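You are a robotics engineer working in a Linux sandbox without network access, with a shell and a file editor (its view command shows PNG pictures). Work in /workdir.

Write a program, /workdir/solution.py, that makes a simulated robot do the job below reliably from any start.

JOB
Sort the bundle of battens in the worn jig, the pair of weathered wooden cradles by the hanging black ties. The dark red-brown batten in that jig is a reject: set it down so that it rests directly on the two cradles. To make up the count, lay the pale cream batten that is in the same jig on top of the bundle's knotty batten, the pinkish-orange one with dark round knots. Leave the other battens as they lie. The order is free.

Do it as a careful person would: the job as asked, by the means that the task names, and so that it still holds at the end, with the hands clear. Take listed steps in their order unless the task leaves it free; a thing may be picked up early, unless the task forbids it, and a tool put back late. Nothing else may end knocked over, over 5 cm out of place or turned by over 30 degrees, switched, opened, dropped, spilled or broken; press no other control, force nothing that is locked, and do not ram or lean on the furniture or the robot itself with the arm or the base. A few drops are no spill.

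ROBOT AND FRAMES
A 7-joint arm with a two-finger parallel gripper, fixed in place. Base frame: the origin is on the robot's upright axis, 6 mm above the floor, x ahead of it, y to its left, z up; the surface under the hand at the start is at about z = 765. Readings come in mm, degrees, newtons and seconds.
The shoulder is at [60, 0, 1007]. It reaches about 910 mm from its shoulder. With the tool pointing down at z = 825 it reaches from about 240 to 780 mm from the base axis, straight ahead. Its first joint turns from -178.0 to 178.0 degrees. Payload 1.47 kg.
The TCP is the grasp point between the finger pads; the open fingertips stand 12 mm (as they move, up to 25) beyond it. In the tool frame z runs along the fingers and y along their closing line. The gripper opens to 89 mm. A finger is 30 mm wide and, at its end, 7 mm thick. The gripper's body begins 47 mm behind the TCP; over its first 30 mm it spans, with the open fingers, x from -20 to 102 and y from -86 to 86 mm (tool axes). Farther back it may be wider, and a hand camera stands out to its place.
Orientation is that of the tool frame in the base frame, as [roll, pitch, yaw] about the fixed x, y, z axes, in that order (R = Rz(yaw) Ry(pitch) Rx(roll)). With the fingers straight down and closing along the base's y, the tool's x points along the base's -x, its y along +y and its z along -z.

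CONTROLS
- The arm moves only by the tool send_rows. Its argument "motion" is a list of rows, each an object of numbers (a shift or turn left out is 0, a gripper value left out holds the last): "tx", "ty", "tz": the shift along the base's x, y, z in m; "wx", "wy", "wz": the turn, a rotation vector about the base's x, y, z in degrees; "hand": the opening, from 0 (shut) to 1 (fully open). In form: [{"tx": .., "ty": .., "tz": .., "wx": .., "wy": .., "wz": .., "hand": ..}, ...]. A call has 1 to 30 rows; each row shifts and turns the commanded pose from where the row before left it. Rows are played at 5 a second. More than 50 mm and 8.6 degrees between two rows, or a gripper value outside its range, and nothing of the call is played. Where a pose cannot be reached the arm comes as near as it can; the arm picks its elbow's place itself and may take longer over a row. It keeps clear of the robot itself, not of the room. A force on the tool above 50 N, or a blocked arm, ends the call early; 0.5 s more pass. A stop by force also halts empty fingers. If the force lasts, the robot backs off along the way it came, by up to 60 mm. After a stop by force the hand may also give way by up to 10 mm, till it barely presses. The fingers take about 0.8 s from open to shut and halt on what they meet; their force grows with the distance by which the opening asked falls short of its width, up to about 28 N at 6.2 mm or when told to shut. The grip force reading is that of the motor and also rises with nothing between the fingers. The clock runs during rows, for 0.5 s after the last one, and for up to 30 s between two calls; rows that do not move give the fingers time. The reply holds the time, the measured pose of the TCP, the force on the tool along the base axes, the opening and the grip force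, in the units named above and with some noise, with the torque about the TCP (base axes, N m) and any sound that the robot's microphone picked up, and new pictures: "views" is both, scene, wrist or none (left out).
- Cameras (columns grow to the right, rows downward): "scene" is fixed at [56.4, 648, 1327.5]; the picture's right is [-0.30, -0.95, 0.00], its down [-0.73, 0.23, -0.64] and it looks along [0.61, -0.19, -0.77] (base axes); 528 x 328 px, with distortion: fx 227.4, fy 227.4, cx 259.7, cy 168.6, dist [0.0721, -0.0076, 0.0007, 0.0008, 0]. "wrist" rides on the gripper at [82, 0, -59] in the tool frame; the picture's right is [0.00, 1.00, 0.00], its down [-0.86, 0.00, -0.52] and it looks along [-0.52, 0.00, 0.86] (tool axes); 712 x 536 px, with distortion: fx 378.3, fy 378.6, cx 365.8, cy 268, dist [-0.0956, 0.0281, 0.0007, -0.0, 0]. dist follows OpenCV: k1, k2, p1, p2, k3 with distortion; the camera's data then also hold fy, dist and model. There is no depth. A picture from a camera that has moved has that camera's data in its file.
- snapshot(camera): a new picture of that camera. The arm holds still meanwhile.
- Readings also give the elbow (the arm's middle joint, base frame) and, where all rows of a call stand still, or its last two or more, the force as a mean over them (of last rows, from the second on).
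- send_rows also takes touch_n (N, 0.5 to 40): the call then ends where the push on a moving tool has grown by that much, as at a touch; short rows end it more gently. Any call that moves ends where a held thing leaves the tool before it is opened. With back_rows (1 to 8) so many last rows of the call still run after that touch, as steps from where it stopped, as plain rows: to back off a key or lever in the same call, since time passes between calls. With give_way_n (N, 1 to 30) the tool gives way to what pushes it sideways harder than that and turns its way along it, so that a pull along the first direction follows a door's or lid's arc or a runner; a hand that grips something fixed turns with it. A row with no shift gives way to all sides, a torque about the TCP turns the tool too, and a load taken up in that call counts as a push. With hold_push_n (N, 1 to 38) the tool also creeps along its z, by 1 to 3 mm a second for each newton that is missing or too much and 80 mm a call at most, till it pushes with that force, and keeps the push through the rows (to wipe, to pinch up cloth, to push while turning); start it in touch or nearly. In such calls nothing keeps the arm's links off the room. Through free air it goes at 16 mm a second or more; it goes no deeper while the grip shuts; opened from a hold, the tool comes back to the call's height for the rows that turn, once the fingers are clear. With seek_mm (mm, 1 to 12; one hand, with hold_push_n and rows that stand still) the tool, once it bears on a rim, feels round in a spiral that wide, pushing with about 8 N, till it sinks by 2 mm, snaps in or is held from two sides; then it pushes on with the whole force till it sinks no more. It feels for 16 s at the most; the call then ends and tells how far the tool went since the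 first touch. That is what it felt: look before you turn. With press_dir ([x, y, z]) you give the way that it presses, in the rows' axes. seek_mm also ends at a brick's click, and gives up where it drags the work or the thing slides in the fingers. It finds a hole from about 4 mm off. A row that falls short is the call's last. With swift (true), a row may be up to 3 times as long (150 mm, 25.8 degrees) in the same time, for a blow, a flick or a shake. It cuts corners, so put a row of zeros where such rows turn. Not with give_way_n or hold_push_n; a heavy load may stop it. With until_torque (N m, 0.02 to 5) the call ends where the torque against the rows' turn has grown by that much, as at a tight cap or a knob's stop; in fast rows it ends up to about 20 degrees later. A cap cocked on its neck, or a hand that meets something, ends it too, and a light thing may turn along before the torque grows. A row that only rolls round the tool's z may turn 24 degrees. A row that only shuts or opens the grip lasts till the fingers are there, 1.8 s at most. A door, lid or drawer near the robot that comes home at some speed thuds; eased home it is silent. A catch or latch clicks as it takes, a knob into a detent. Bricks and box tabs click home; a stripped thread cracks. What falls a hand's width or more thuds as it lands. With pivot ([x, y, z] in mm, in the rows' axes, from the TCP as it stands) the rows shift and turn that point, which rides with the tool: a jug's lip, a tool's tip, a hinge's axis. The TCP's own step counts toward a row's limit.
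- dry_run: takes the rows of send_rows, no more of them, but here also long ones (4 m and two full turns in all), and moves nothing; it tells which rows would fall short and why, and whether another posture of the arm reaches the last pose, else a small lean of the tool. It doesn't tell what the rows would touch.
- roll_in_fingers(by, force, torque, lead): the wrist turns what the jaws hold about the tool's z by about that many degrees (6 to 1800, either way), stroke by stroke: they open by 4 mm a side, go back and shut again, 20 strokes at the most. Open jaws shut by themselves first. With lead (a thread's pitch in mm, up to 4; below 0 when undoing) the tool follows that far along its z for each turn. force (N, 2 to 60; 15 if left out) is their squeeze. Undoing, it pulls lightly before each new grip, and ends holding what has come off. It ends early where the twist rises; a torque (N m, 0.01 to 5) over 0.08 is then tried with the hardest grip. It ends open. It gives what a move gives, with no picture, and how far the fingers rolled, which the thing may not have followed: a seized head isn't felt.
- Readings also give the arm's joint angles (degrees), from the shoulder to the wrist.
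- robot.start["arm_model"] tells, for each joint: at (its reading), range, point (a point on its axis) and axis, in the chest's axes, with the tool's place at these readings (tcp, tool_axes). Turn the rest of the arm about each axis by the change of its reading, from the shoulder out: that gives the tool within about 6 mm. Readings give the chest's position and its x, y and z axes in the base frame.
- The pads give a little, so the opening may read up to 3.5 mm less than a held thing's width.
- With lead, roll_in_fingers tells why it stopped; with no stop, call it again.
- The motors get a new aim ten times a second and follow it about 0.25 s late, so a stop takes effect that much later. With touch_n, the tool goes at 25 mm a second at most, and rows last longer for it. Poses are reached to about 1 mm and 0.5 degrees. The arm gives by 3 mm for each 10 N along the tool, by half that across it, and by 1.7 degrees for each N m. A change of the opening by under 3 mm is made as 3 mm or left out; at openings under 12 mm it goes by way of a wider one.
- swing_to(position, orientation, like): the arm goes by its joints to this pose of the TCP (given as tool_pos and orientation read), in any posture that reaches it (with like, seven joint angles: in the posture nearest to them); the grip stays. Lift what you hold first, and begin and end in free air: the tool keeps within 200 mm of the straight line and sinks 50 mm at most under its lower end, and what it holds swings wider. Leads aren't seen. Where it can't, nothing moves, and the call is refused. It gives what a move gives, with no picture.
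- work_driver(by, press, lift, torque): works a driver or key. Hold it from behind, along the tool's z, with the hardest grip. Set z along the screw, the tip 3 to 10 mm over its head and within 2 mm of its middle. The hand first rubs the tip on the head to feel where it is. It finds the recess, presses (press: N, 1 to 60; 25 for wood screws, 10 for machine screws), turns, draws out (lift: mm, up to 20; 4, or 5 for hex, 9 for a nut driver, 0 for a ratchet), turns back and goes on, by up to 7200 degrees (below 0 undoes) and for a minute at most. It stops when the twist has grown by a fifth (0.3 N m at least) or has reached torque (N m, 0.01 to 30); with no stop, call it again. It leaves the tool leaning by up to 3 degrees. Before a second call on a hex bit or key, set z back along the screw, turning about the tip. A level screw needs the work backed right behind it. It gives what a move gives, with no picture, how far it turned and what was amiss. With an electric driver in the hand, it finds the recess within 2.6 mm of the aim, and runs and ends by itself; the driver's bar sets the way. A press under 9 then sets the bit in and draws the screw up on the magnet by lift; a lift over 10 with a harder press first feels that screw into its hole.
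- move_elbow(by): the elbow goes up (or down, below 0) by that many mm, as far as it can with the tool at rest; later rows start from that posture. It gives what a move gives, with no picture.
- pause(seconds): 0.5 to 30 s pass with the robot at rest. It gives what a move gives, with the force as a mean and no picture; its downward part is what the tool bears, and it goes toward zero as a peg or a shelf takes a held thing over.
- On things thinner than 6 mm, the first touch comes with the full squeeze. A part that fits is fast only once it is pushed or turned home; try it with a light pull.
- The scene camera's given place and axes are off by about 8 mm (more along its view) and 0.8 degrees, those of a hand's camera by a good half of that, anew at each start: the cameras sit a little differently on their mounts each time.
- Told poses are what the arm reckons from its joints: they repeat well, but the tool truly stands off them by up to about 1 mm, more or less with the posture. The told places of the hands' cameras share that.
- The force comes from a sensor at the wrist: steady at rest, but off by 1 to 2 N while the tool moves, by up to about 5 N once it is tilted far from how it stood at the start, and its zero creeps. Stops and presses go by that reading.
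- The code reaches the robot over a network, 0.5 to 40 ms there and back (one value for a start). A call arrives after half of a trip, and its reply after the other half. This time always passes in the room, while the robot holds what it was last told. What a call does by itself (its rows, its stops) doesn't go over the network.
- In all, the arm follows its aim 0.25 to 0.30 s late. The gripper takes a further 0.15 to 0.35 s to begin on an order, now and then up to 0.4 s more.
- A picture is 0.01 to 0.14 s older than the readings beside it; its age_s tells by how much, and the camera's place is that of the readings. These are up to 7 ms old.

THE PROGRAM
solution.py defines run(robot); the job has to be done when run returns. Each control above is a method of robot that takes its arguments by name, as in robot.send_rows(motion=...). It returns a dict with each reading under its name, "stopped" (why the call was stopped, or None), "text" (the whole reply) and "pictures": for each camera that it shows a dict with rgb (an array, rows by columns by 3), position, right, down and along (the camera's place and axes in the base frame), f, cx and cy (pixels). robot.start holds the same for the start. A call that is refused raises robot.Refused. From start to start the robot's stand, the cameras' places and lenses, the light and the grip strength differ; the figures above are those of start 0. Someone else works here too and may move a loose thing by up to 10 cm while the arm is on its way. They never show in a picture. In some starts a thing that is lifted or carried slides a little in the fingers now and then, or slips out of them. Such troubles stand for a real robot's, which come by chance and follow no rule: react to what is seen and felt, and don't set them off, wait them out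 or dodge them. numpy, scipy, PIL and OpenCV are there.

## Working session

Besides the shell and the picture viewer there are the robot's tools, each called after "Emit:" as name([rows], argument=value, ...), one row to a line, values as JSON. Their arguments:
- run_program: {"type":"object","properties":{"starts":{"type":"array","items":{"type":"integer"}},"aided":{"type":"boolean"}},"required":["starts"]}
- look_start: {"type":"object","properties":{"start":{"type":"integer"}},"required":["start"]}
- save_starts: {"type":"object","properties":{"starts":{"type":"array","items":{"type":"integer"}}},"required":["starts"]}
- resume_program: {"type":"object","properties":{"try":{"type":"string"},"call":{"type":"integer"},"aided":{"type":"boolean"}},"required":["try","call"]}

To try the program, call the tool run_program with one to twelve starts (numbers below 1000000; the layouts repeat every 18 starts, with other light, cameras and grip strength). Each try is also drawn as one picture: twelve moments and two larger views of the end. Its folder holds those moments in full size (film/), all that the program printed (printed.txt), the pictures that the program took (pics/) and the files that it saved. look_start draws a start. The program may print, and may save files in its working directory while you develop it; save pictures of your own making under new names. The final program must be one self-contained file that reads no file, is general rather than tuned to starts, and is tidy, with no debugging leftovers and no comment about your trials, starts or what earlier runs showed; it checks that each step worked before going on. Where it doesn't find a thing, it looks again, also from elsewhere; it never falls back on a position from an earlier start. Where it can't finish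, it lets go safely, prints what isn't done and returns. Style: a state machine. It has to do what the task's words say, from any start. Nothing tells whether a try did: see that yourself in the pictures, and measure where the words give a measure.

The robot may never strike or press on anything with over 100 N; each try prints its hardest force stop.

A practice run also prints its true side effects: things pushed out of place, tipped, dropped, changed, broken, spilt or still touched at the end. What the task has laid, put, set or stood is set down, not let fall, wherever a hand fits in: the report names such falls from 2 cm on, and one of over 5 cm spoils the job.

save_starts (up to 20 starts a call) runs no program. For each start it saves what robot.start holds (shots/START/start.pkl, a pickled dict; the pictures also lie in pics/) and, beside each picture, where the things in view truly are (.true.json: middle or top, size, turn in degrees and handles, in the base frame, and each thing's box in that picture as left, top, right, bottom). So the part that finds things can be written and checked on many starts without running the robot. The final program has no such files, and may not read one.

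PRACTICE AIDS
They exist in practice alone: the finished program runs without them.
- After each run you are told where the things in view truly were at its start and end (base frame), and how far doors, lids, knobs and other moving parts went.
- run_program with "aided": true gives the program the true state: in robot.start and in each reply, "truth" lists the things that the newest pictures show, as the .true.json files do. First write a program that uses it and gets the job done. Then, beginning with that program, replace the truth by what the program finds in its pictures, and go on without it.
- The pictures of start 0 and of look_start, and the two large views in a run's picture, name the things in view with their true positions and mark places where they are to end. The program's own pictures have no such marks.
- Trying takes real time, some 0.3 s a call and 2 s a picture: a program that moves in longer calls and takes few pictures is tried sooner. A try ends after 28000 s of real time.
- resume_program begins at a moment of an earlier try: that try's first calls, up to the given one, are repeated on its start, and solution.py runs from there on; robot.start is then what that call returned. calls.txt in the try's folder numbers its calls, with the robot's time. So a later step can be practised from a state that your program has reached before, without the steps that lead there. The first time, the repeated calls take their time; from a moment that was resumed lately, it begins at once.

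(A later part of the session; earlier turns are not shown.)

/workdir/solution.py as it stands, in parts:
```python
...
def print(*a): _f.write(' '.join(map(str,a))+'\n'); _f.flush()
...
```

Emit:
run_program(starts=[4,5,7,8,11,12,13,14,15,16,17,18], aided=true)

```text
start 4: the program ran to its end; ended at 97 s after 85 calls; force stops 0; side effects: none; picture: runs/006_start4/film.png
truly, at the start (base frame, mm): dark heartwood batten middle [647.0, 106.0, 889.0], turned -39.0 degrees; worn bundling jig top [679.0, 144.0, 834.0], turned -39.0 degrees; pale sapwood batten middle [720.0, 195.0, 845.0], turned -39.0 degrees; knotty batten middle [614.0, 45.0, 867.0], turned -40.0 degrees; wooden batten middle [611.0, 47.0, 845.0], turned -40.0 degrees
truly, at the end (base frame, mm): dark heartwood batten middle [689.0, 155.0, 845.0], turned -39.0 degrees; worn bundling jig top [679.0, 144.0, 834.0], turned -39.0 degrees; pale sapwood batten middle [605.0, 53.0, 889.0], turned -40.0 degrees; knotty batten middle [614.0, 45.0, 867.0], turned -40.0 degrees

start 5: the program ran to its end; ended at 94 s after 87 calls; force stops 0; side effects: none; picture: runs/006_start5/film.png
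truly, at the start (base frame, mm): dark heartwood batten middle [610.0, 78.0, 880.0], turned -47.0 degrees; worn bundling jig top [646.0, 112.0, 825.0], turned -47.0 degrees; pale sapwood batten middle [694.0, 157.0, 836.0], turned -47.0 degrees; knotty batten middle [569.0, 21.0, 858.0], turned -47.0 degrees; wooden batten middle [567.0, 24.0, 836.0], turned -47.0 degrees; wooden batten middle [591.0, 46.0, 858.0], turned -47.0 degrees; wooden batten middle [607.0, 77.0, 858.0], turned -47.0 degrees
truly, at the end (base frame, mm): dark heartwood batten middle [657.0, 123.0, 836.0], turned -47.0 degrees; pale sapwood batten middle [560.0, 31.0, 880.0], turned -48.0 degrees; knotty batten middle [569.0, 21.0, 858.0], turned -47.0 degrees

start 7: the program ran to its end; ended at 95 s after 85 calls; force stops 0; side effects: none; picture: runs/006_start7/film.png
truly, at the start (base frame, mm): dark heartwood batten middle [592.0, 192.0, 889.0], turned -42.0 degrees; worn bundling jig top [625.0, 229.0, 834.0], turned -42.0 degrees; pale sapwood batten middle [669.0, 278.0, 845.0], turned -42.0 degrees; knotty batten middle [556.0, 132.0, 867.0], turned -42.0 degrees; wooden batten middle [576.0, 159.0, 867.0], turned -42.0 degrees; wooden batten middle [553.0, 135.0, 845.0], turned -42.0 degrees; wooden batten middle [589.0, 191.0, 867.0], turned -42.0 degrees
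truly, at the end (base frame, mm): dark heartwood batten middle [636.0, 240.0, 845.0], turned -42.0 degrees; pale sapwood batten middle [547.0, 140.0, 889.0], turned -43.0 degrees; knotty batten middle [556.0, 132.0, 867.0], turned -42.0 degrees

start 8: the program ran to its end; ended at 94 s after 85 calls; force stops 0; side effects: none; picture: runs/006_start8/film.png
truly, at the start (base frame, mm): dark heartwood batten middle [612.0, 114.0, 889.0], turned -50.0 degrees; worn bundling jig top [651.0, 146.0, 834.0], turned -50.0 degrees; pale sapwood batten middle [701.0, 187.0, 845.0], turned -50.0 degrees; knotty batten middle [567.0, 60.0, 867.0], turned -51.0 degrees; wooden batten middle [609.0, 113.0, 867.0], turned -51.0 degrees; wooden batten middle [590.0, 84.0, 867.0], turned -51.0 degrees; wooden batten middle [565.0, 63.0, 845.0], turned -51.0 degrees; wooden batten middle [593.0, 81.0, 845.0], turned -51.0 degrees; wooden batten middle [621.0, 99.0, 845.0], turned -51.0 degrees
truly, at the end (base frame, mm): dark heartwood batten middle [663.0, 156.0, 845.0], turned -50.0 degrees; pale sapwood batten middle [558.0, 70.0, 889.0], turned -51.0 degrees; knotty batten middle [567.0, 60.0, 867.0], turned -51.0 degrees

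start 11: the program ran to its end; ended at 90 s after 85 calls; force stops 0; side effects: none; picture: runs/006_start11/film.png
truly, at the start (base frame, mm): dark heartwood batten middle [665.0, 164.0, 880.0], turned -40.0 degrees; worn bundling jig top [697.0, 202.0, 825.0], turned -40.0 degrees; pale sapwood batten middle [739.0, 252.0, 836.0], turned -40.0 degrees; knotty batten middle [630.0, 103.0, 858.0], turned -41.0 degrees; wooden batten middle [627.0, 106.0, 836.0], turned -41.0 degrees; wooden batten middle [649.0, 131.0, 858.0], turned -41.0 degrees; wooden batten middle [662.0, 163.0, 858.0], turned -41.0 degrees
truly, at the end (base frame, mm): dark heartwood batten middle [706.0, 214.0, 836.0], turned -40.0 degrees; worn bundling jig top [697.0, 202.0, 825.0], turned -40.0 degrees; pale sapwood batten middle [619.0, 111.0, 880.0], turned -40.0 degrees; knotty batten middle [630.0, 104.0, 858.0], turned -41.0 degrees

start 12: the program ran to its end; ended at 93 s after 85 calls; force stops 0; side effects: none; picture: runs/006_start12/film.png
truly, at the start (base frame, mm): dark heartwood batten middle [655.0, 157.0, 894.0], turned -49.0 degrees; worn bundling jig top [693.0, 190.0, 839.0], turned -49.0 degrees; pale sapwood batten middle [742.0, 232.0, 850.0], turned -49.0 degrees; knotty batten middle [612.0, 102.0, 872.0], turned -50.0 degrees; wooden batten middle [609.0, 105.0, 850.0], turned -50.0 degrees; wooden batten middle [634.0, 126.0, 872.0], turned -50.0 degrees; wooden batten middle [652.0, 156.0, 872.0], turned -50.0 degrees
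truly, at the end (base frame, mm): dark heartwood batten middle [704.0, 199.0, 850.0], turned -49.0 degrees; worn bundling jig top [693.0, 190.0, 839.0], turned -49.0 degrees; pale sapwood batten middle [603.0, 112.0, 894.0], turned -50.0 degrees; knotty batten middle [612.0, 102.0, 872.0], turned -50.0 degrees

start 13: the program ran to its end; ended at 98 s after 85 calls; force stops 0; side effects: none; picture: runs/006_start13/film.png
truly, at the start (base frame, mm): dark heartwood batten middle [628.0, -40.0, 893.0], turned -51.0 degrees; worn bundling jig top [667.0, -8.0, 838.0], turned -51.0 degrees; pale sapwood batten middle [718.0, 32.0, 849.0], turned -51.0 degrees; knotty batten middle [583.0, -93.0, 871.0], turned -52.0 degrees; wooden batten middle [625.0, -41.0, 871.0], turned -52.0 degrees; wooden batten middle [606.0, -70.0, 871.0], turned -52.0 degrees; wooden batten middle [581.0, -90.0, 849.0], turned -52.0 degrees; wooden batten middle [609.0, -72.0, 849.0], turned -52.0 degrees; wooden batten middle [637.0, -55.0, 849.0], turned -52.0 degrees; bark splinter middle [514.0, 464.0, 780.0], turned -51.0 degrees
truly, at the end (base frame, mm): dark heartwood batten middle [679.0, 1.0, 849.0], turned -51.0 degrees; worn bundling jig top [667.0, -8.0, 838.0], turned -51.0 degrees; pale sapwood batten middle [574.0, -83.0, 893.0], turned -52.0 degrees; knotty batten middle [583.0, -93.0, 871.0], turned -52.0 degrees

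start 14: the program ran to its end; ended at 92 s after 83 calls; force stops 0; side effects: none; picture: runs/006_start14/film.png
truly, at the start (base frame, mm): dark heartwood batten middle [554.0, 85.0, 886.0], turned -46.0 degrees; worn bundling jig top [590.0, 120.0, 832.0], turned -46.0 degrees; pale sapwood batten middle [637.0, 166.0, 842.0], turned -46.0 degrees; knotty batten middle [514.0, 28.0, 864.0], turned -46.0 degrees; wooden batten middle [511.0, 31.0, 842.0], turned -46.0 degrees; wooden batten middle [535.0, 54.0, 864.0], turned -46.0 degrees; wooden batten middle [538.0, 51.0, 842.0], turned -46.0 degrees; wooden batten middle [551.0, 84.0, 864.0], turned -46.0 degrees; wooden batten middle [564.0, 71.0, 842.0], turned -46.0 degrees
truly, at the end (base frame, mm): dark heartwood batten middle [600.0, 130.0, 842.0], turned -46.0 degrees; worn bundling jig top [590.0, 120.0, 832.0], turned -46.0 degrees; pale sapwood batten middle [505.0, 37.0, 886.0], turned -47.0 degrees; knotty batten middle [514.0, 28.0, 864.0], turned -46.0 degrees

start 15: the program ran to its end; ended at 91 s after 85 calls; force stops 0; side effects: none; picture: runs/006_start15/film.png
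truly, at the start (base frame, mm): dark heartwood batten middle [637.0, 145.0, 880.0], turned -50.0 degrees; worn bundling jig top [676.0, 177.0, 825.0], turned -50.0 degrees; pale sapwood batten middle [725.0, 219.0, 836.0], turned -50.0 degrees; knotty batten middle [593.0, 91.0, 858.0], turned -50.0 degrees; bark splinter middle [513.0, 646.0, 767.0], turned -50.0 degrees
truly, at the end (base frame, mm): dark heartwood batten middle [688.0, 187.0, 836.0], turned -50.0 degrees; worn bundling jig top [676.0, 177.0, 825.0], turned -50.0 degrees; pale sapwood batten middle [585.0, 101.0, 880.0], turned -51.0 degrees; knotty batten middle [593.0, 91.0, 858.0], turned -50.0 degrees

start 16: the program ran to its end; ended at 98 s after 85 calls; force stops 0; side effects: none; picture: runs/006_start16/film.png
truly, at the start (base frame, mm): dark heartwood batten middle [640.0, -27.0, 883.0], turned -51.0 degrees; worn bundling jig top [679.0, 4.0, 828.0], turned -51.0 degrees; pale sapwood batten middle [730.0, 45.0, 839.0], turned -51.0 degrees; knotty batten middle [595.0, -80.0, 861.0], turned -52.0 degrees; wooden batten middle [592.0, -77.0, 839.0], turned -52.0 degrees; wooden batten middle [618.0, -57.0, 861.0], turned -52.0 degrees; wooden batten middle [637.0, -28.0, 861.0], turned -52.0 degrees
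truly, at the end (base frame, mm): dark heartwood batten middle [691.0, 12.0, 839.0], turned -51.0 degrees; pale sapwood batten middle [586.0, -70.0, 883.0], turned -52.0 degrees; knotty batten middle [595.0, -80.0, 861.0], turned -52.0 degrees

start 17: the program ran to its end; ended at 96 s after 85 calls; force stops 0; side effects: none; picture: runs/006_start17/film.png
truly, at the start (base frame, mm): dark heartwood batten middle [585.0, 69.0, 889.0], turned -47.0 degrees; worn bundling jig top [621.0, 103.0, 834.0], turned -47.0 degrees; pale sapwood batten middle [668.0, 148.0, 845.0], turned -47.0 degrees; knotty batten middle [544.0, 12.0, 867.0], turned -47.0 degrees; wooden batten middle [541.0, 15.0, 845.0], turned -47.0 degrees; wooden batten middle [565.0, 37.0, 867.0], turned -47.0 degrees; wooden batten middle [568.0, 35.0, 845.0], turned -47.0 degrees; wooden batten middle [581.0, 68.0, 867.0], turned -47.0 degrees
truly, at the end (base frame, mm): dark heartwood batten middle [632.0, 114.0, 845.0], turned -47.0 degrees; pale sapwood batten middle [537.0, 22.0, 889.0], turned -48.0 degrees; knotty batten middle [544.0, 12.0, 867.0], turned -47.0 degrees

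start 18: the program ran to its end; ended at 93 s after 85 calls; force stops 0; side effects: none; picture: runs/006_start18/film.png
truly, at the start (base frame, mm): dark heartwood batten middle [588.0, 28.0, 879.0], turned -45.0 degrees; worn bundling jig top [624.0, 64.0, 825.0], turned -45.0 degrees; pale sapwood batten middle [670.0, 110.0, 835.0], turned -45.0 degrees; knotty batten middle [549.0, -29.0, 857.0], turned -46.0 degrees; wooden batten middle [546.0, -26.0, 835.0], turned -46.0 degrees
truly, at the end (base frame, mm): dark heartwood batten middle [635.0, 74.0, 835.0], turned -45.0 degrees; pale sapwood batten middle [540.0, -20.0, 879.0], turned -46.0 degrees; knotty batten middle [549.0, -29.0, 857.0], turned -46.0 degrees
```

```bash
cd /workdir; for d in runs/006_*; do echo == $d $(grep -E '^lean' $d/notes.txt) $(grep -E '^at grip|^touch' $d/notes.txt | sed 's/.*uvz \[\([^]]*\)\].*/\1/' | awk '{print $3}') $(grep -E '^lift' $d/notes.txt | awk -F']' '{print $4}'); grep -E '^    (high|mid|far|spin|side|near|plan|over|swing|at grip)|short|span|LOST' $d/notes.txt; done; python3 -c "
import pickle
from PIL import Image
L=dict(pickle.load(open('runs/006_start12/log.pkl','rb')))
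print(L.keys())
for k,idx in enumerate([('high','mid','far','spin','side','near'),('overpale','over2pale','heldpale','acrosspale','afterpale','over2dark')]):
    im=Image.new('RGB',(712*3,536*2))
    for i,j in enumerate(idx): im.paste(Image.fromarray(L[j]['pictures']['wrist']['rgb']),((i%3)*712,(i//3)*536))
    im.save(f'dbg/a{k}.png')
"
```

```text
== runs/006_start11 lean 15 lean 0 31.2 78.6 71.6 28. 32.0 28.0 [32.5, 52.4, -12.2, 59.5, -4.5, 62.4, 67.4 32.0 28.1 [21.2, 34.2, -8.4, 80.1, 5.3, 66.2, 52.1
side short 3.0706893648995948 [9.0, -20.6, 4.7, 124.4, -17.8, 44.1, 68.8]
== runs/006_start12 lean 20 lean 0 32.6 76.8 71.7 31.8 31.9 20.5 [34.5, 52.5, -15.1, 58.3, -7.7, 65.1, 77.7 31.9 21.4 [23.4, 31.2, -11.4, 82.9, 6.0, 66.7, 60.3
near span 679.167259746917
near short 38.2189370874611 [64.8, 43.4, -1.2, 19.8, -22.4, 121.7, 102.1]
near_end span 679.167259746917
near_end short 95.91397953465152 [62.8, 45.1, -14.0, 18.7, -17.1, 121.1, 93.0]
== runs/006_start13 lean 0 lean 0 27.6 71.6 72. 28.4 31.9 23.0 [-0.4, 43.4, 5.0, 69.9, -3.9, 67.2, 55.7 31.9 22.9 [-7.3, 21.2, 3.9, 97.7, -1.8, 61.0, 48.3
== runs/006_start14 lean 0 lean 0 28.2 71.2 70.7 26.6 32.0 27.8 [6.9, 31.1, 11.2, 91.8, -6.7, 57.8, 66.1 32.0 28.0 [-1.5, 9.4, 11.8, 115.3, -2.4, 55.5, 57.4
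== runs/006_start15 lean 5 lean 0 29.7 78.2 72.2 28.2 32.0 27.7 [18.3, 53.2, 3.7, 55.1, -8.1, 70.6, 73.4 32.0 28.6 [9.4, 27.0, 5.8, 91.2, -2.9, 61.8, 66.0
near span 663.0260442846724
near short 18.139860677878744 [60.8, 42.2, 21.1, 24.3, -36.9, 122.7, 109.9]
near_end span 663.0260442846724
near_end short 39.33286429287546 [63.1, 43.7, 6.8, 21.3, -29.0, 122.9, 104.0]
== runs/006_start16 lean 0 lean 0 27.7 71.8 71.7 29.5 32.0 27.0 [3.7, 46.7, 0.2, 65.7, -0.1, 67.6, 54.5 32.0 26.6 [-2.6, 23.9, -0.2, 95.2, 0.2, 60.7, 48.1
== runs/006_start17 lean 0 lean 0 27.7 75.6 71.3 27.9 32.0 28.0 [5.7, 35.8, 10.4, 83.7, -6.8, 61.0, 64.7 32.0 27.3 [-2.3, 14.3, 10.6, 108.2, -3.0, 57.8, 57.0
== runs/006_start18 lean 0 lean 0 26.7 7.350e+01 71.3 30. 32.0 27.8 [5.5, 35.1, 6.2, 86.0, -4.1, 59.2, 57.6 32.0 27.7 [-2.6, 15.2, 6.1, 108.9, -1.6, 56.3, 49.2
== runs/006_start4 lean 0 lean 0 28.3 81.3 71.5 27.6 32.0 28.4 [15.2, 51.9, 2.1, 55.8, -1.3, 72.5, 56.1 32.0 27.7 [8.1, 27.0, 2.7, 89.6, -1.4, 63.5, 49.8
== runs/006_start5 lean 0 lean 0 28.3 72.3 72.2 28.6 32.0 21.0 [13.6, 42.0, 0.6, 74.4, -0.8, 63.4, 61.6 32.0 20.8 [6.6, 19.5, 1.9, 102.4, -1.0, 58.1, 56.2
== runs/006_start7 lean 0 lean 0 27. 72.7 71.7 27.8 32.0 20.6 [23.4, 45.9, 1.9, 66.1, -1.7, 68.0, 67.4 32.0 20.6 [15.9, 20.8, 4.5, 98.9, -1.9, 60.3, 63.4
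near span 640.1951380431207
near_end span 640.1951380431207
== runs/006_start8 lean 0 lean 0 27.6 71.9 72.6 28.9 32.1 28.1 [14.8, 45.6, 2.3, 66.7, -1.7, 67.8, 67.1 32.1 27.9 [8.1, 20.6, 4.2, 99.1, -1.7, 60.5, 62.5
dict_keys(['start', 'high', 'sc', 'mid', 'far', 'spin', 'side', 'near', 'mid2', 'overpale', 'over2pale', 'heldpale', 'acrosspale', 'afterpale', 'mid_pale', 'overdark', 'over2dark', 'helddark', 'acrossdark', 'afterdark', 'mid_dark', 'far_end', 'near_end'])
```

View /workdir/dbg/a0.png

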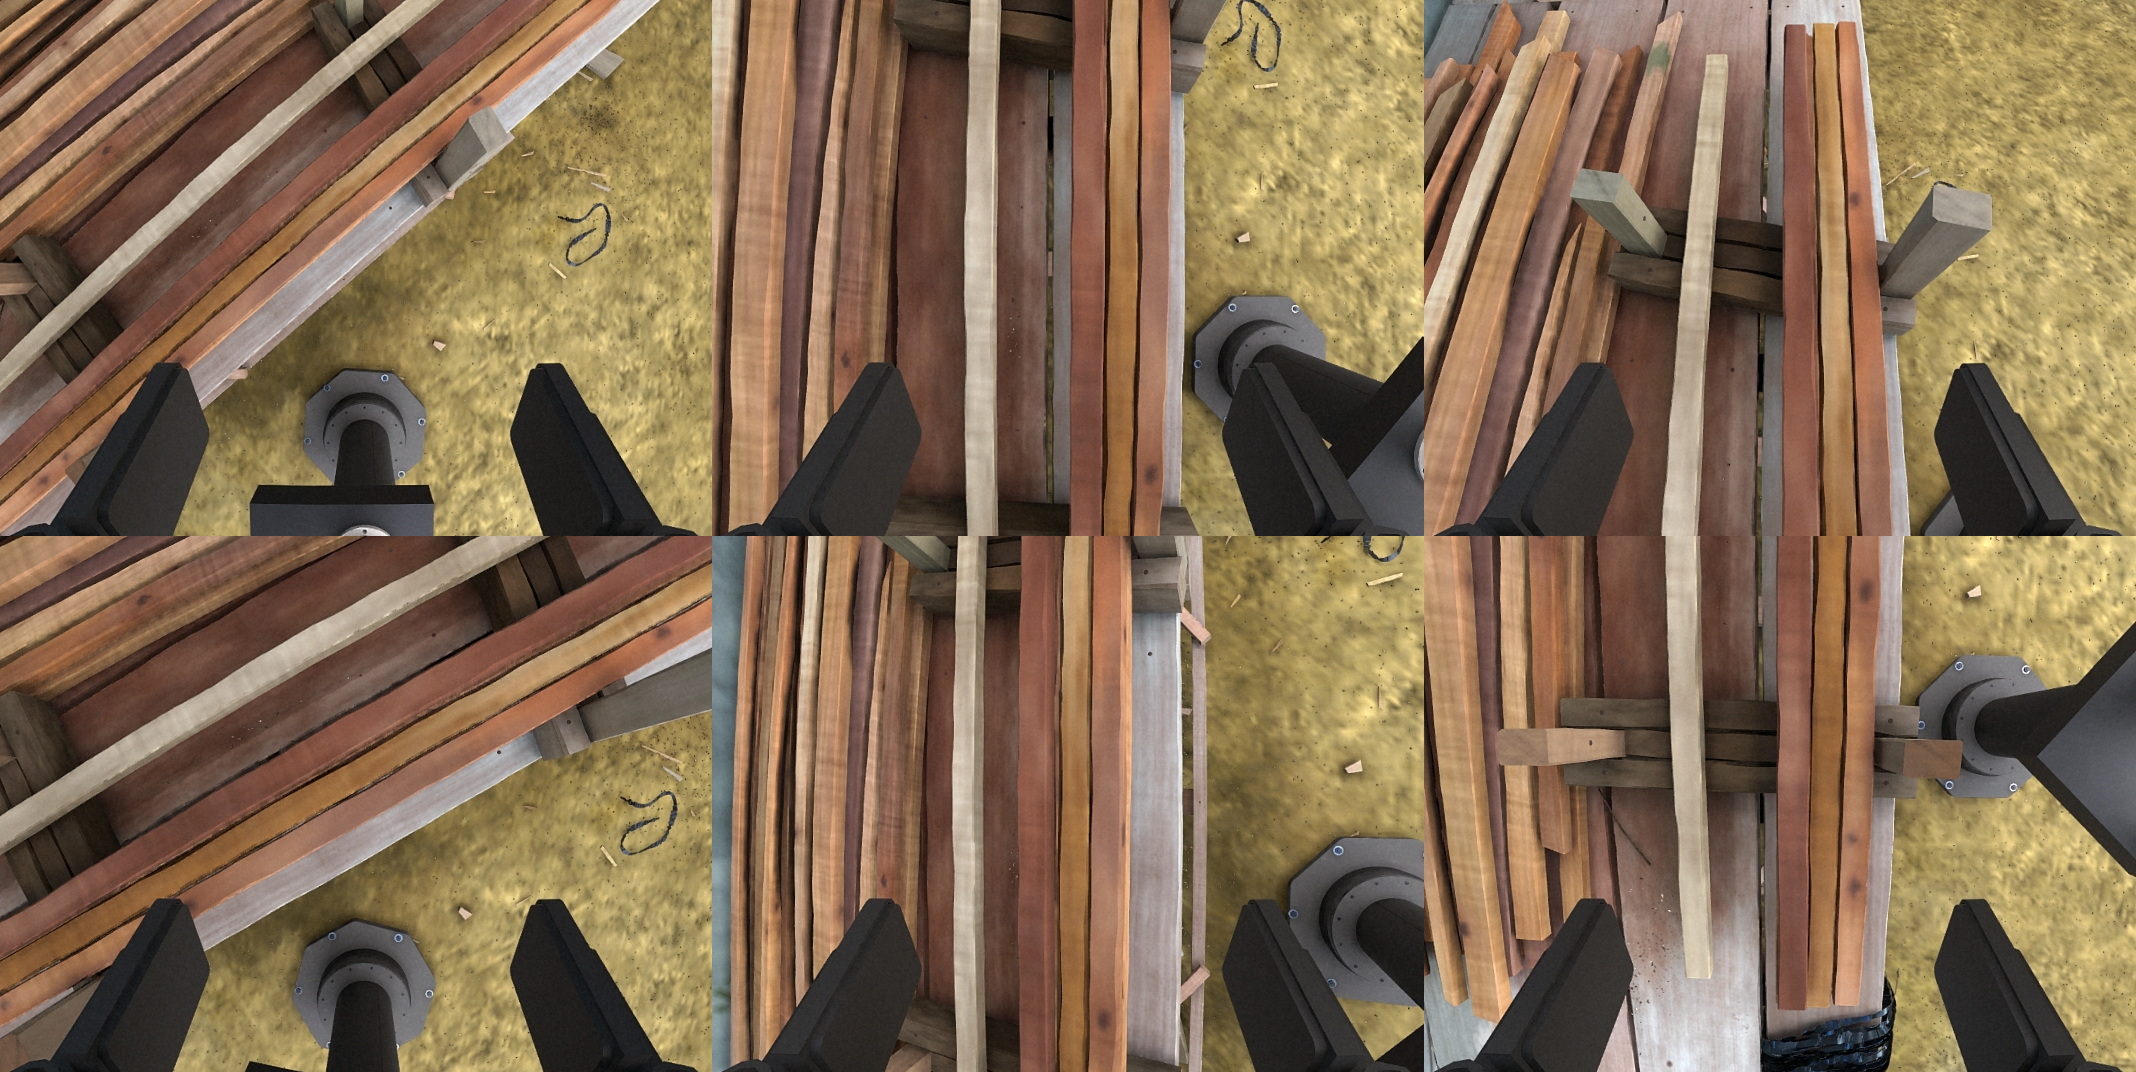

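View /workdir/dbg/a1.png

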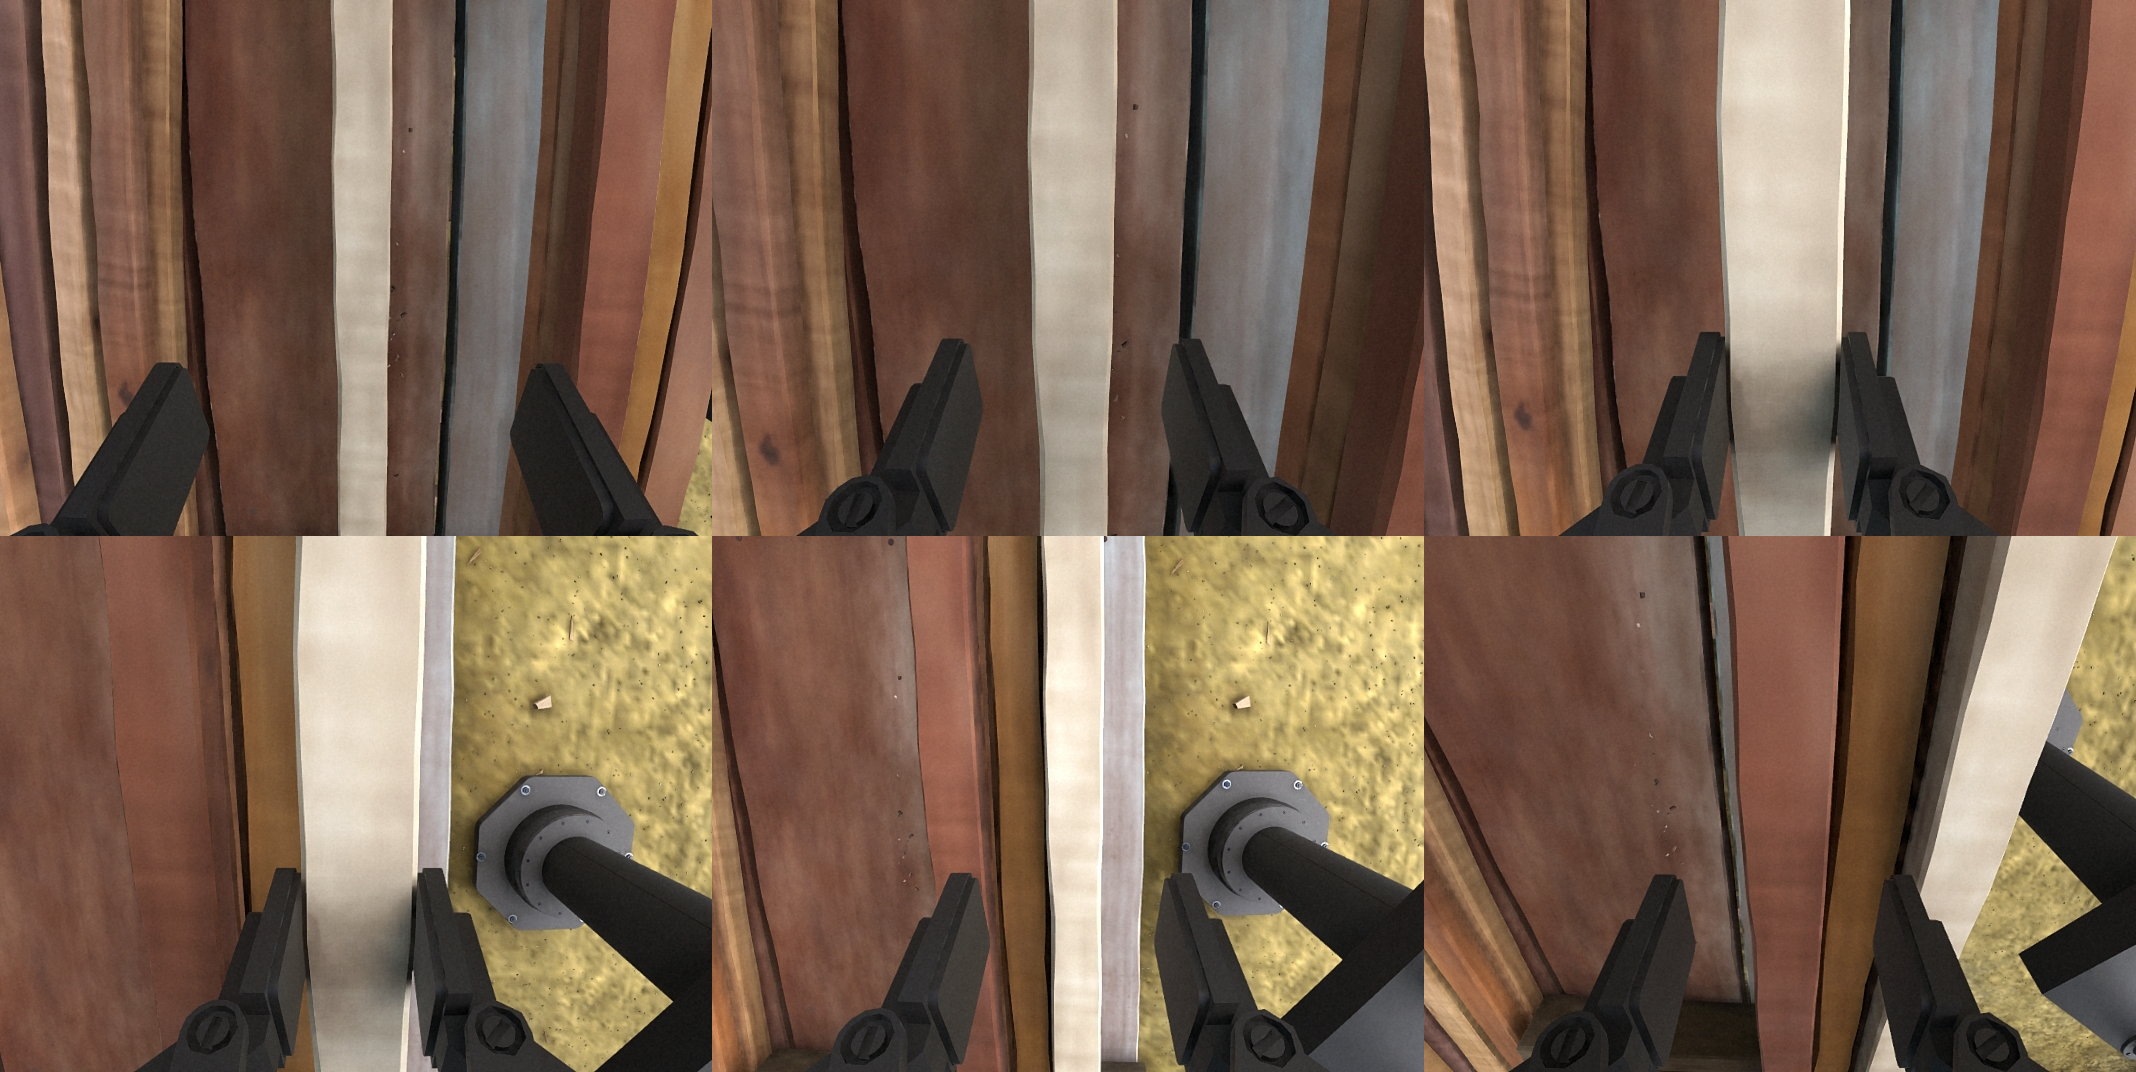

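```bash
cd /workdir; cat > dev.py <<'E'
import pickle,glob,re,numpy as np,cv2
from scipy.spatial.transform import Rotation as Rot
UP=np.array([0,0,1.])
def logs(pat='runs/00[56]_start*'):
    for d in sorted(glob.glob(pat),key=lambda d:int(d.split('start')[1])):
        yield int(d.split('start')[1]),dict(pickle.load(open(d+'/log.pkl','rb'))[::-1])
def truth(r):
    return {t['name'].split()[0]:t for t in r['truth'] if t['name']!='wooden batten'}
def frame(L):
    j=truth(L['start'])['worn']; c=np.array(j['top'],float); y=np.radians(j['yaw']); u=np.array([np.cos(y),np.sin(y),0]); return c,u,np.cross(UP,u)
E
cat > cal.py <<'E'
from dev import *
from scipy.optimize import least_squares
import itertools,time
np.set_printoptions(precision=2,suppress=True,linewidth=200)
class View:
    def __init__(s,p):
        s.rgb=p['rgb']; s.K=np.array([[p['f'],0,p['cx']],[0,p.get('fy',p['f']),p['cy']],[0,0,1]]); s.dist=np.array(p['dist'],float)
        A=np.column_stack([p['right'],p['down'],p['along']]); U,_,Vt=np.linalg.svd(A); s.R0=U@Vt; s.p0=np.array(p['position'],float)
        g=cv2.cvtColor(s.rgb,cv2.COLOR_RGB2GRAY)
        kp,s.des=cv2.SIFT_create(2500,contrastThreshold=0.015).detectAndCompute(g,None)
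        s.px=np.array([k.pt for k in kp])
        n=cv2.undistortPointsIter(s.px[:,None],s.K,s.dist,None,None,(3,20,1e-6))[:,0]
        s.rays=np.column_stack([n,np.ones(len(n))]); s.rays/=np.linalg.norm(s.rays,axis=1)[:,None]
def calib(V):
    pairs=[]
    for i,j in itertools.combinations(range(len(V)),2):
        m=cv2.BFMatcher().knnMatch(V[i].des,V[j].des,k=2)
        m=np.array([(a.queryIdx,a.trainIdx) for a,b in m if a.distance<0.75*b.distance])
        if len(m)<10: continue
        m=m[np.linalg.norm(V[i].px[m[:,0]]-V[j].px[m[:,1]],axis=1)>3]
        pairs.append((i,j,V[i].rays[m[:,0]],V[j].rays[m[:,1]]))
    def epi(x,pairs):
        out=[];P=[];R=[]
        for k,v in enumerate(V):
            e=x[6+6*k:12+6*k]
            P.append(v.p0+v.R0@(x[:3]*3+e[:3]*0.4)); R.append(v.R0@Rot.from_rotvec(x[3:6]*0.35+e[3:]*0.04,degrees=True).as_matrix())
        for i,j,a,b in pairs:
            a=a@R[i].T;b=b@R[j].T;t=P[j]-P[i];t/=np.linalg.norm(t)
            na=np.cross(t,a);nb=np.cross(t,b)
            out.append((na*b).sum(1)/np.sqrt((na**2).sum(1)+(nb**2).sum(1))*378)
        return out
    x=np.zeros(6+6*len(V))
    for gate,sc in((10,2),(2,0.5),(1,0.4)):
        r=epi(x,pairs); P=[(i,j,a[abs(e)<gate],b[abs(e)<gate]) for (i,j,a,b),e in zip(pairs,r)]
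        def f(x):
            r=np.concatenate(epi(x,P))/sc
            return np.r_[np.sign(r)*np.sqrt(np.log1p(r*r))*0.7,x]
        s=least_squares(f,x); x=s.x
    cov=np.linalg.inv(s.jac.T@s.jac)
    return x[:3]*3,x[3:6]*.35,np.sqrt(np.diag(cov))[:6]*[3,3,3,.35,.35,.35],[len(p[2]) for p in P],np.median(abs(np.concatenate(epi(x,P))))
if __name__=='__main__':
  out={}
  for s,L in logs():
    t=time.time()
    A={k:View(L[k]['pictures']['wrist']) for k in('start','high','mid','far','spin','side','near','mid2','mid_dark','far_end','near_end')}
    a=calib([A[k] for k in('high','mid','far','spin','side','near')]); b=calib([A[k] for k in('start','mid2','mid_dark','far_end','near_end')])
    print(s,a[0],a[1],a[2],sum(a[3]),round(a[4],2),'|',b[0],b[1],round(time.time()-t,1)); out[s]=a[:2]
  pickle.dump(out,open('cal.pkl','wb'))
E
python3 cal.py
```

```text
1 [ 1.22 -0.26  3.43] [ 0.42  0.15 -0.23] [0.51 0.48 1.35 0.04 0.04 0.05] 2475 0.13 | [2.11 0.55 0.41] [ 0.23  0.14 -0.28] 5.8
2 [-0.75 -4.01 -2.78] [-0.13 -0.21 -0.11] [0.52 0.49 1.12 0.04 0.04 0.06] 3761 0.08 | [-1.12 -4.26 -2.32] [-0.08 -0.26 -0.13] 4.6
3 [ 2.81 -0.52  2.79] [0.06 0.13 0.28] [0.53 0.52 1.26 0.04 0.04 0.06] 3158 0.1 | [ 2.79 -0.29  1.34] [-0.01  0.13  0.3 ] 4.6
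4 [-0.1  -1.88  6.34] [-0.2  -0.19 -0.07] [0.53 0.51 1.31 0.04 0.04 0.06] 3347 0.08 | [ 1.31 -1.31  6.13] [-0.17 -0.25  0.  ] 4.7
5 [-2.09 -4.72  1.1 ] [-0.34 -0.15  0.14] [0.55 0.51 1.3  0.04 0.04 0.06] 2996 0.09 | [-1.24 -3.79  0.53] [-0.31 -0.18  0.12] 4.7
6 [-2.18  1.56 -0.57] [-0.06 -0.23  0.45] [0.56 0.5  1.23 0.04 0.04 0.06] 2605 0.14 | [-1.27  1.71 -0.23] [-0.05 -0.23  0.43] 4.6
7 [ 0.62 -2.13  0.26] [-0.17  0.41  0.22] [0.55 0.5  1.12 0.04 0.04 0.05] 2705 0.13 | [ 0.52 -2.04 -1.57] [-0.15  0.45  0.25] 5.4
8 [ 2.73  1.32 -2.73] [-0.08  0.06  0.18] [0.51 0.48 1.18 0.04 0.04 0.06] 3053 0.08 | [ 2.69  0.32 -1.75] [-0.08  0.    0.19] 4.6
9 [-2.82  0.67  8.57] [-0.05 -0.22  0.46] [0.52 0.51 1.21 0.04 0.04 0.06] 2571 0.1 | [-2.47  2.34  5.4 ] [-0.1  -0.21  0.43] 4.0
10 [ 3.28  2.55 -6.02] [-0.08  0.14 -0.98] [0.43 0.45 1.21 0.03 0.03 0.05] 2528 0.09 | [ 1.73  1.79 -2.87] [ 0.09  0.16 -0.85] 4.3
11 [  5.51  -0.62 -11.23] [-0.29 -0.3  -0.43] [0.54 0.51 1.23 0.04 0.04 0.06] 2263 0.14 | [ 4.07 -2.08 -8.67] [-0.25 -0.31 -0.45] 4.7
12 [ 3.38 -1.58  6.99] [ 0.21  0.01 -0.07] [0.54 0.52 1.3  0.04 0.04 0.06] 3068 0.12 | [ 3.53 -1.44  5.36] [ 0.24 -0.11 -0.04] 4.6
13 [-0.02  6.16 -2.44] [-0.16 -0.08  0.1 ] [0.49 0.44 1.2  0.04 0.04 0.05] 2627 0.08 | [ 0.31  5.87 -2.85] [-0.17 -0.07  0.07] 5.2
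14 [-3.35  1.38  2.51] [-0.12 -0.31  0.09] [0.56 0.49 1.26 0.04 0.04 0.06] 2166 0.12 | [-1.99  3.15 -0.77] [-0.02 -0.33 -0.04] 4.6
15 [ 3.   -2.73 -7.45] [-0.01 -0.19 -0.33] [0.48 0.46 1.12 0.03 0.04 0.05] 3645 0.09 | [ 2.02 -2.93 -5.29] [ 0.06 -0.21 -0.34] 5.6
16 [ 3.3  -0.08  2.48] [-0.46 -0.18  0.2 ] [0.53 0.47 1.26 0.04 0.04 0.06] 2523 0.11 | [3.78 0.26 1.84] [-0.4  -0.19  0.21] 4.8
17 [-0.2  -0.92 -5.78] [ 0.04 -0.05  0.03] [0.52 0.47 1.19 0.04 0.04 0.05] 2847 0.08 | [ 0.18 -0.75 -5.52] [ 0.07 -0.17 -0.01] 4.4
18 [ 3.83  2.4  -8.24] [0.28 0.27 0.34] [0.55 0.49 1.36 0.04 0.04 0.06] 2980 0.1 | [ 3.82  1.99 -7.11] [0.3  0.2  0.31] 5.1
```

```bash
cd /workdir; cat > rect.py <<'E'
from dev import *
np.set_printoptions(precision=2,suppress=True,linewidth=220)
cal=pickle.load(open('cal.pkl','rb'))
def proj(p,P,c=None):
    A=np.column_stack([p['right'],p['down'],p['along']]); pos=np.array(p['position'])
    if c is not None: pos=pos+A@c[0]; A=A@Rot.from_rotvec(c[1],degrees=True).as_matrix()
    q=(P-pos)@A; x=q[...,0]/q[...,2]; y=q[...,1]/q[...,2]; r=x*x+y*y; k1,k2,p1,p2,k3=p['dist']
    g=1+k1*r+k2*r*r
    X=(x*g+2*p1*x*y+p2*(r+2*x*x))*p['f']+p['cx']; Y=(y*g+p1*(r+2*y*y)+2*p2*x*y)*p['fy']+p['cy']
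    bad=(q[...,2]<10)|(r>4); X[bad]=-9
    return X.astype('f4'),Y.astype('f4')
def rect(p,c,u,v,z,cl,us,vs):
    P=c+us[None,:,None]*u+vs[:,None,None]*v+UP*z
    return cv2.remap(p['rgb'],*proj(p,P,cl),cv2.INTER_LINEAR)
if __name__=='__main__':
  tiles=[]
  for s,L in logs():
    c,u,v=frame(L)
    us=np.arange(-720,720,2.);vs=np.arange(150,-200,-2.)
    a=rect(L['far_end']['pictures']['wrist'],c,u,v,22,cal[s],us,vs); b=rect(L['near_end']['pictures']['wrist'],c,u,v,22,cal[s],us,vs); m=rect(L['mid_dark']['pictures']['wrist'],c,u,v,22,cal[s],us,vs)
    a[:,us<200]=m[:,us<200]; a[:,us<-200]=b[:,us<-200]; tiles.append(a)
    row=[]
    for cam,tag in(('wrist','mid'),('scene','start')):
      o=[]
      for nm,vv,z in(('dark',-50,66),('yel',-88,44),('knot',-120,44),('pale',65,22),('stain',115,-60),('plank',-165,-60)):
        im=rect(L[tag]['pictures'][cam],c,u,v,z,cal[s] if cam=='wrist' else None,np.arange(-200,200,4.),np.arange(vv-5,vv+6,2.)).reshape(-1,3)
        l=np.log(np.median(im,0)+1.); o.append('%s %4.2f %5.2f %5.2f'%(nm[0],l.mean(),l[0]-l[1],l[1]-l[2]))
      print('%2d'%s,cam,' | '.join(o))
  im=np.vstack([np.hstack(tiles[i:i+2]) for i in range(0,18,2)]); cv2.imwrite('dbg/r.png',im[...,::-1])
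E
python3 rect.py | sort -k2,2 -s
```

```text
 1 scene d 4.73  0.21  0.21 | y 4.70  0.15  0.34 | k 4.99  0.04  0.11 | p 5.35 -0.10  0.03 | s 4.31  0.01  0.17 | p 5.04 -0.07  0.02
 2 scene d 4.66  0.42  0.32 | y 4.68  0.35  0.48 | k 4.94  0.30  0.21 | p 5.28  0.10  0.06 | s 4.22  0.29  0.17 | p 4.89  0.32  0.22
 3 scene d 4.55  0.35  0.22 | y 4.65  0.26  0.51 | k 4.80  0.26  0.21 | p 5.22  0.01  0.08 | s 4.03  0.27  0.24 | p 4.92 -0.02  0.00
 4 scene d 4.59  0.38  0.27 | y 4.69  0.28  0.58 | k 4.83  0.29  0.27 | p 5.22  0.02  0.14 | s 3.94  0.18  0.37 | p 4.94  0.07  0.09
 5 scene d 4.52  0.36  0.19 | y 4.57  0.25  0.49 | k 4.71  0.25  0.18 | p 5.15 -0.03  0.08 | s 4.00  0.15  0.18 | p 4.86 -0.06 -0.01
 6 scene d 4.61  0.35  0.10 | y 4.80  0.30  0.33 | k 4.92  0.30  0.16 | p 5.15  0.08  0.05 | s 4.15  0.17  0.21 | p 5.02  0.12  0.02
 7 scene d 4.42  0.45  0.17 | y 4.54  0.33  0.48 | k 4.65  0.34  0.20 | p 5.08  0.04  0.10 | s 4.07  0.19  0.41 | p 5.02  0.00  0.01
 8 scene d 4.67  0.33  0.24 | y 4.71  0.26  0.44 | k 5.01  0.18  0.18 | p 5.35  0.01  0.10 | s 5.34  0.01  0.09 | p 5.20 -0.02  0.04
 9 scene d 4.38  0.41  0.12 | y 4.50  0.33  0.39 | k 4.60  0.35  0.15 | p 4.99  0.07  0.03 | s 3.89  0.16  0.29 | p 4.81  0.04 -0.05
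10 scene d 4.53  0.33  0.17 | y 4.71  0.29  0.47 | k 4.77  0.28  0.25 | p 5.14  0.06  0.09 | s 4.97  0.09  0.10 | p 4.23  0.09  0.19
11 scene d 4.67  0.41  0.21 | y 4.77  0.29  0.51 | k 4.88  0.30  0.18 | p 5.31  0.01  0.10 | s 5.31  0.01  0.09 | p 5.08 -0.02  0.00
12 scene d 4.56  0.50  0.11 | y 4.69  0.38  0.41 | k 4.80  0.39  0.14 | p 5.21  0.08  0.07 | s 5.22  0.08  0.06 | p 5.19  0.03 -0.03
13 scene d 3.78  0.00 -0.06 | y 4.69  0.31  0.33 | k 4.81  0.30  0.09 | p 5.15  0.07  0.03 | s 4.98  0.08  0.04 | p 5.14  0.03 -0.06
14 scene d 4.49  0.30  0.11 | y 4.67  0.21  0.40 | k 4.77  0.23  0.14 | p 4.79  0.01  0.10 | s 4.26  0.23  0.24 | p 5.10 -0.10 -0.04
15 scene d 4.44  0.39  0.18 | y 4.56  0.30  0.50 | k 4.70  0.30  0.20 | p 5.24  0.05  0.05 | s 4.10  0.21  0.18 | p 4.79  0.25  0.14
16 scene d 4.50  0.29  0.19 | y 4.67  0.21  0.42 | k 4.77  0.21  0.21 | p 5.07 -0.01  0.11 | s 4.01  0.06  0.37 | p 4.93 -0.04  0.04
17 scene d 4.60  0.40  0.08 | y 4.67  0.32  0.34 | k 4.87  0.27  0.05 | p 5.24  0.06 -0.02 | s 4.14  0.22  0.12 | p 5.11  0.04 -0.09
18 scene d 4.65  0.39  0.21 | y 4.86  0.32  0.25 | k 5.05  0.17  0.03 | p 5.18  0.09  0.09 | s 5.29  0.08  0.07 | p 4.90  0.16  0.23
 1 wrist d 4.72  0.40  0.23 | y 4.83  0.26  0.57 | k 4.95  0.26  0.20 | p 5.35  0.02  0.03 | s 4.29  0.14  0.22 | p 5.27  0.01 -0.06
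 2 wrist d 4.69  0.37  0.23 | y 4.82  0.24  0.54 | k 4.93  0.23  0.19 | p 5.33  0.00  0.03 | s 4.22  0.18  0.13 | p 5.18 -0.02 -0.04
 3 wrist d 4.63  0.54  0.17 | y 4.75  0.42  0.49 | k 4.86  0.42  0.14 | p 5.29  0.16 -0.00 | s 4.06  0.38  0.16 | p 5.05  0.12 -0.09
 4 wrist d 4.63  0.42  0.16 | y 4.77  0.32  0.41 | k 4.86  0.31  0.14 | p 5.24  0.08  0.05 | s 3.95  0.22  0.21 | p 4.97  0.07  0.01
 5 wrist d 4.65  0.42  0.18 | y 4.76  0.31  0.47 | k 4.86  0.31  0.14 | p 5.26  0.07  0.03 | s 4.06  0.19  0.13 | p 5.07  0.04 -0.04
 6 wrist d 4.40  0.34  0.17 | y 4.53  0.22  0.47 | k 4.64  0.22  0.15 | p 5.06 -0.02 -0.02 | s 3.76  0.04  0.20 | p 4.80 -0.03 -0.10
 7 wrist d 4.60  0.38  0.10 | y 4.73  0.30  0.37 | k 4.81  0.26  0.11 | p 5.23  0.02  0.04 | s 4.17  0.12  0.27 | p 5.17 -0.02 -0.04
 8 wrist d 4.51  0.50  0.26 | y 4.65  0.36  0.60 | k 4.76  0.35  0.25 | p 5.18  0.09  0.09 | s 4.00  0.29  0.25 | p 4.97  0.08  0.01
 9 wrist d 4.32  0.41  0.19 | y 4.48  0.29  0.51 | k 4.55  0.27  0.19 | p 4.98 -0.03  0.12 | s 3.75  0.06  0.35 | p 4.80 -0.04  0.02
10 wrist d 4.69  0.47  0.32 | y 4.84  0.34  0.64 | k 4.95  0.34  0.32 | p 5.31  0.08  0.19 | s 4.28  0.33  0.30 | p 5.26  0.07  0.10
11 wrist d 4.87  0.34 -0.03 | y 4.99  0.25  0.25 | k 5.08  0.22  0.00 | p 5.45 -0.04 -0.05 | s 4.34  0.13  0.03 | p 5.27 -0.08 -0.11
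12 wrist d 4.58  0.47  0.20 | y 4.71  0.34  0.51 | k 4.80  0.33  0.21 | p 5.22  0.07  0.10 | s 4.18  0.33  0.23 | p 5.16  0.06  0.01
13 wrist d 4.59  0.37  0.23 | y 4.74  0.25  0.49 | k 4.83  0.25  0.22 | p 5.22  0.03  0.10 | s 4.20  0.16  0.21 | p 5.17  0.01  0.02
14 wrist d 4.75  0.27  0.06 | y 4.90  0.16  0.32 | k 4.98  0.15  0.05 | p 5.36 -0.08 -0.02 | s 4.35  0.08  0.15 | p 5.35 -0.12 -0.09
15 wrist d 4.64  0.42  0.23 | y 4.77  0.30  0.51 | k 4.85  0.29  0.21 | p 5.30  0.05  0.11 | s 4.16  0.22  0.23 | p 5.05  0.02  0.05
16 wrist d 4.54  0.39  0.23 | y 4.69  0.28  0.48 | k 4.79  0.27  0.20 | p 5.18  0.05  0.07 | s 3.94  0.10  0.36 | p 4.98  0.04  0.00
17 wrist d 4.71  0.46  0.13 | y 4.79  0.36  0.44 | k 4.89  0.33  0.14 | p 5.34  0.05  0.08 | s 4.26  0.23  0.21 | p 5.16  0.02  0.00
18 wrist d 4.65  0.34  0.10 | y 4.76  0.24  0.37 | k 4.87  0.21  0.10 | p 5.24 -0.04  0.03 | s 3.98  0.10  0.24 | p 5.03 -0.07 -0.06
```

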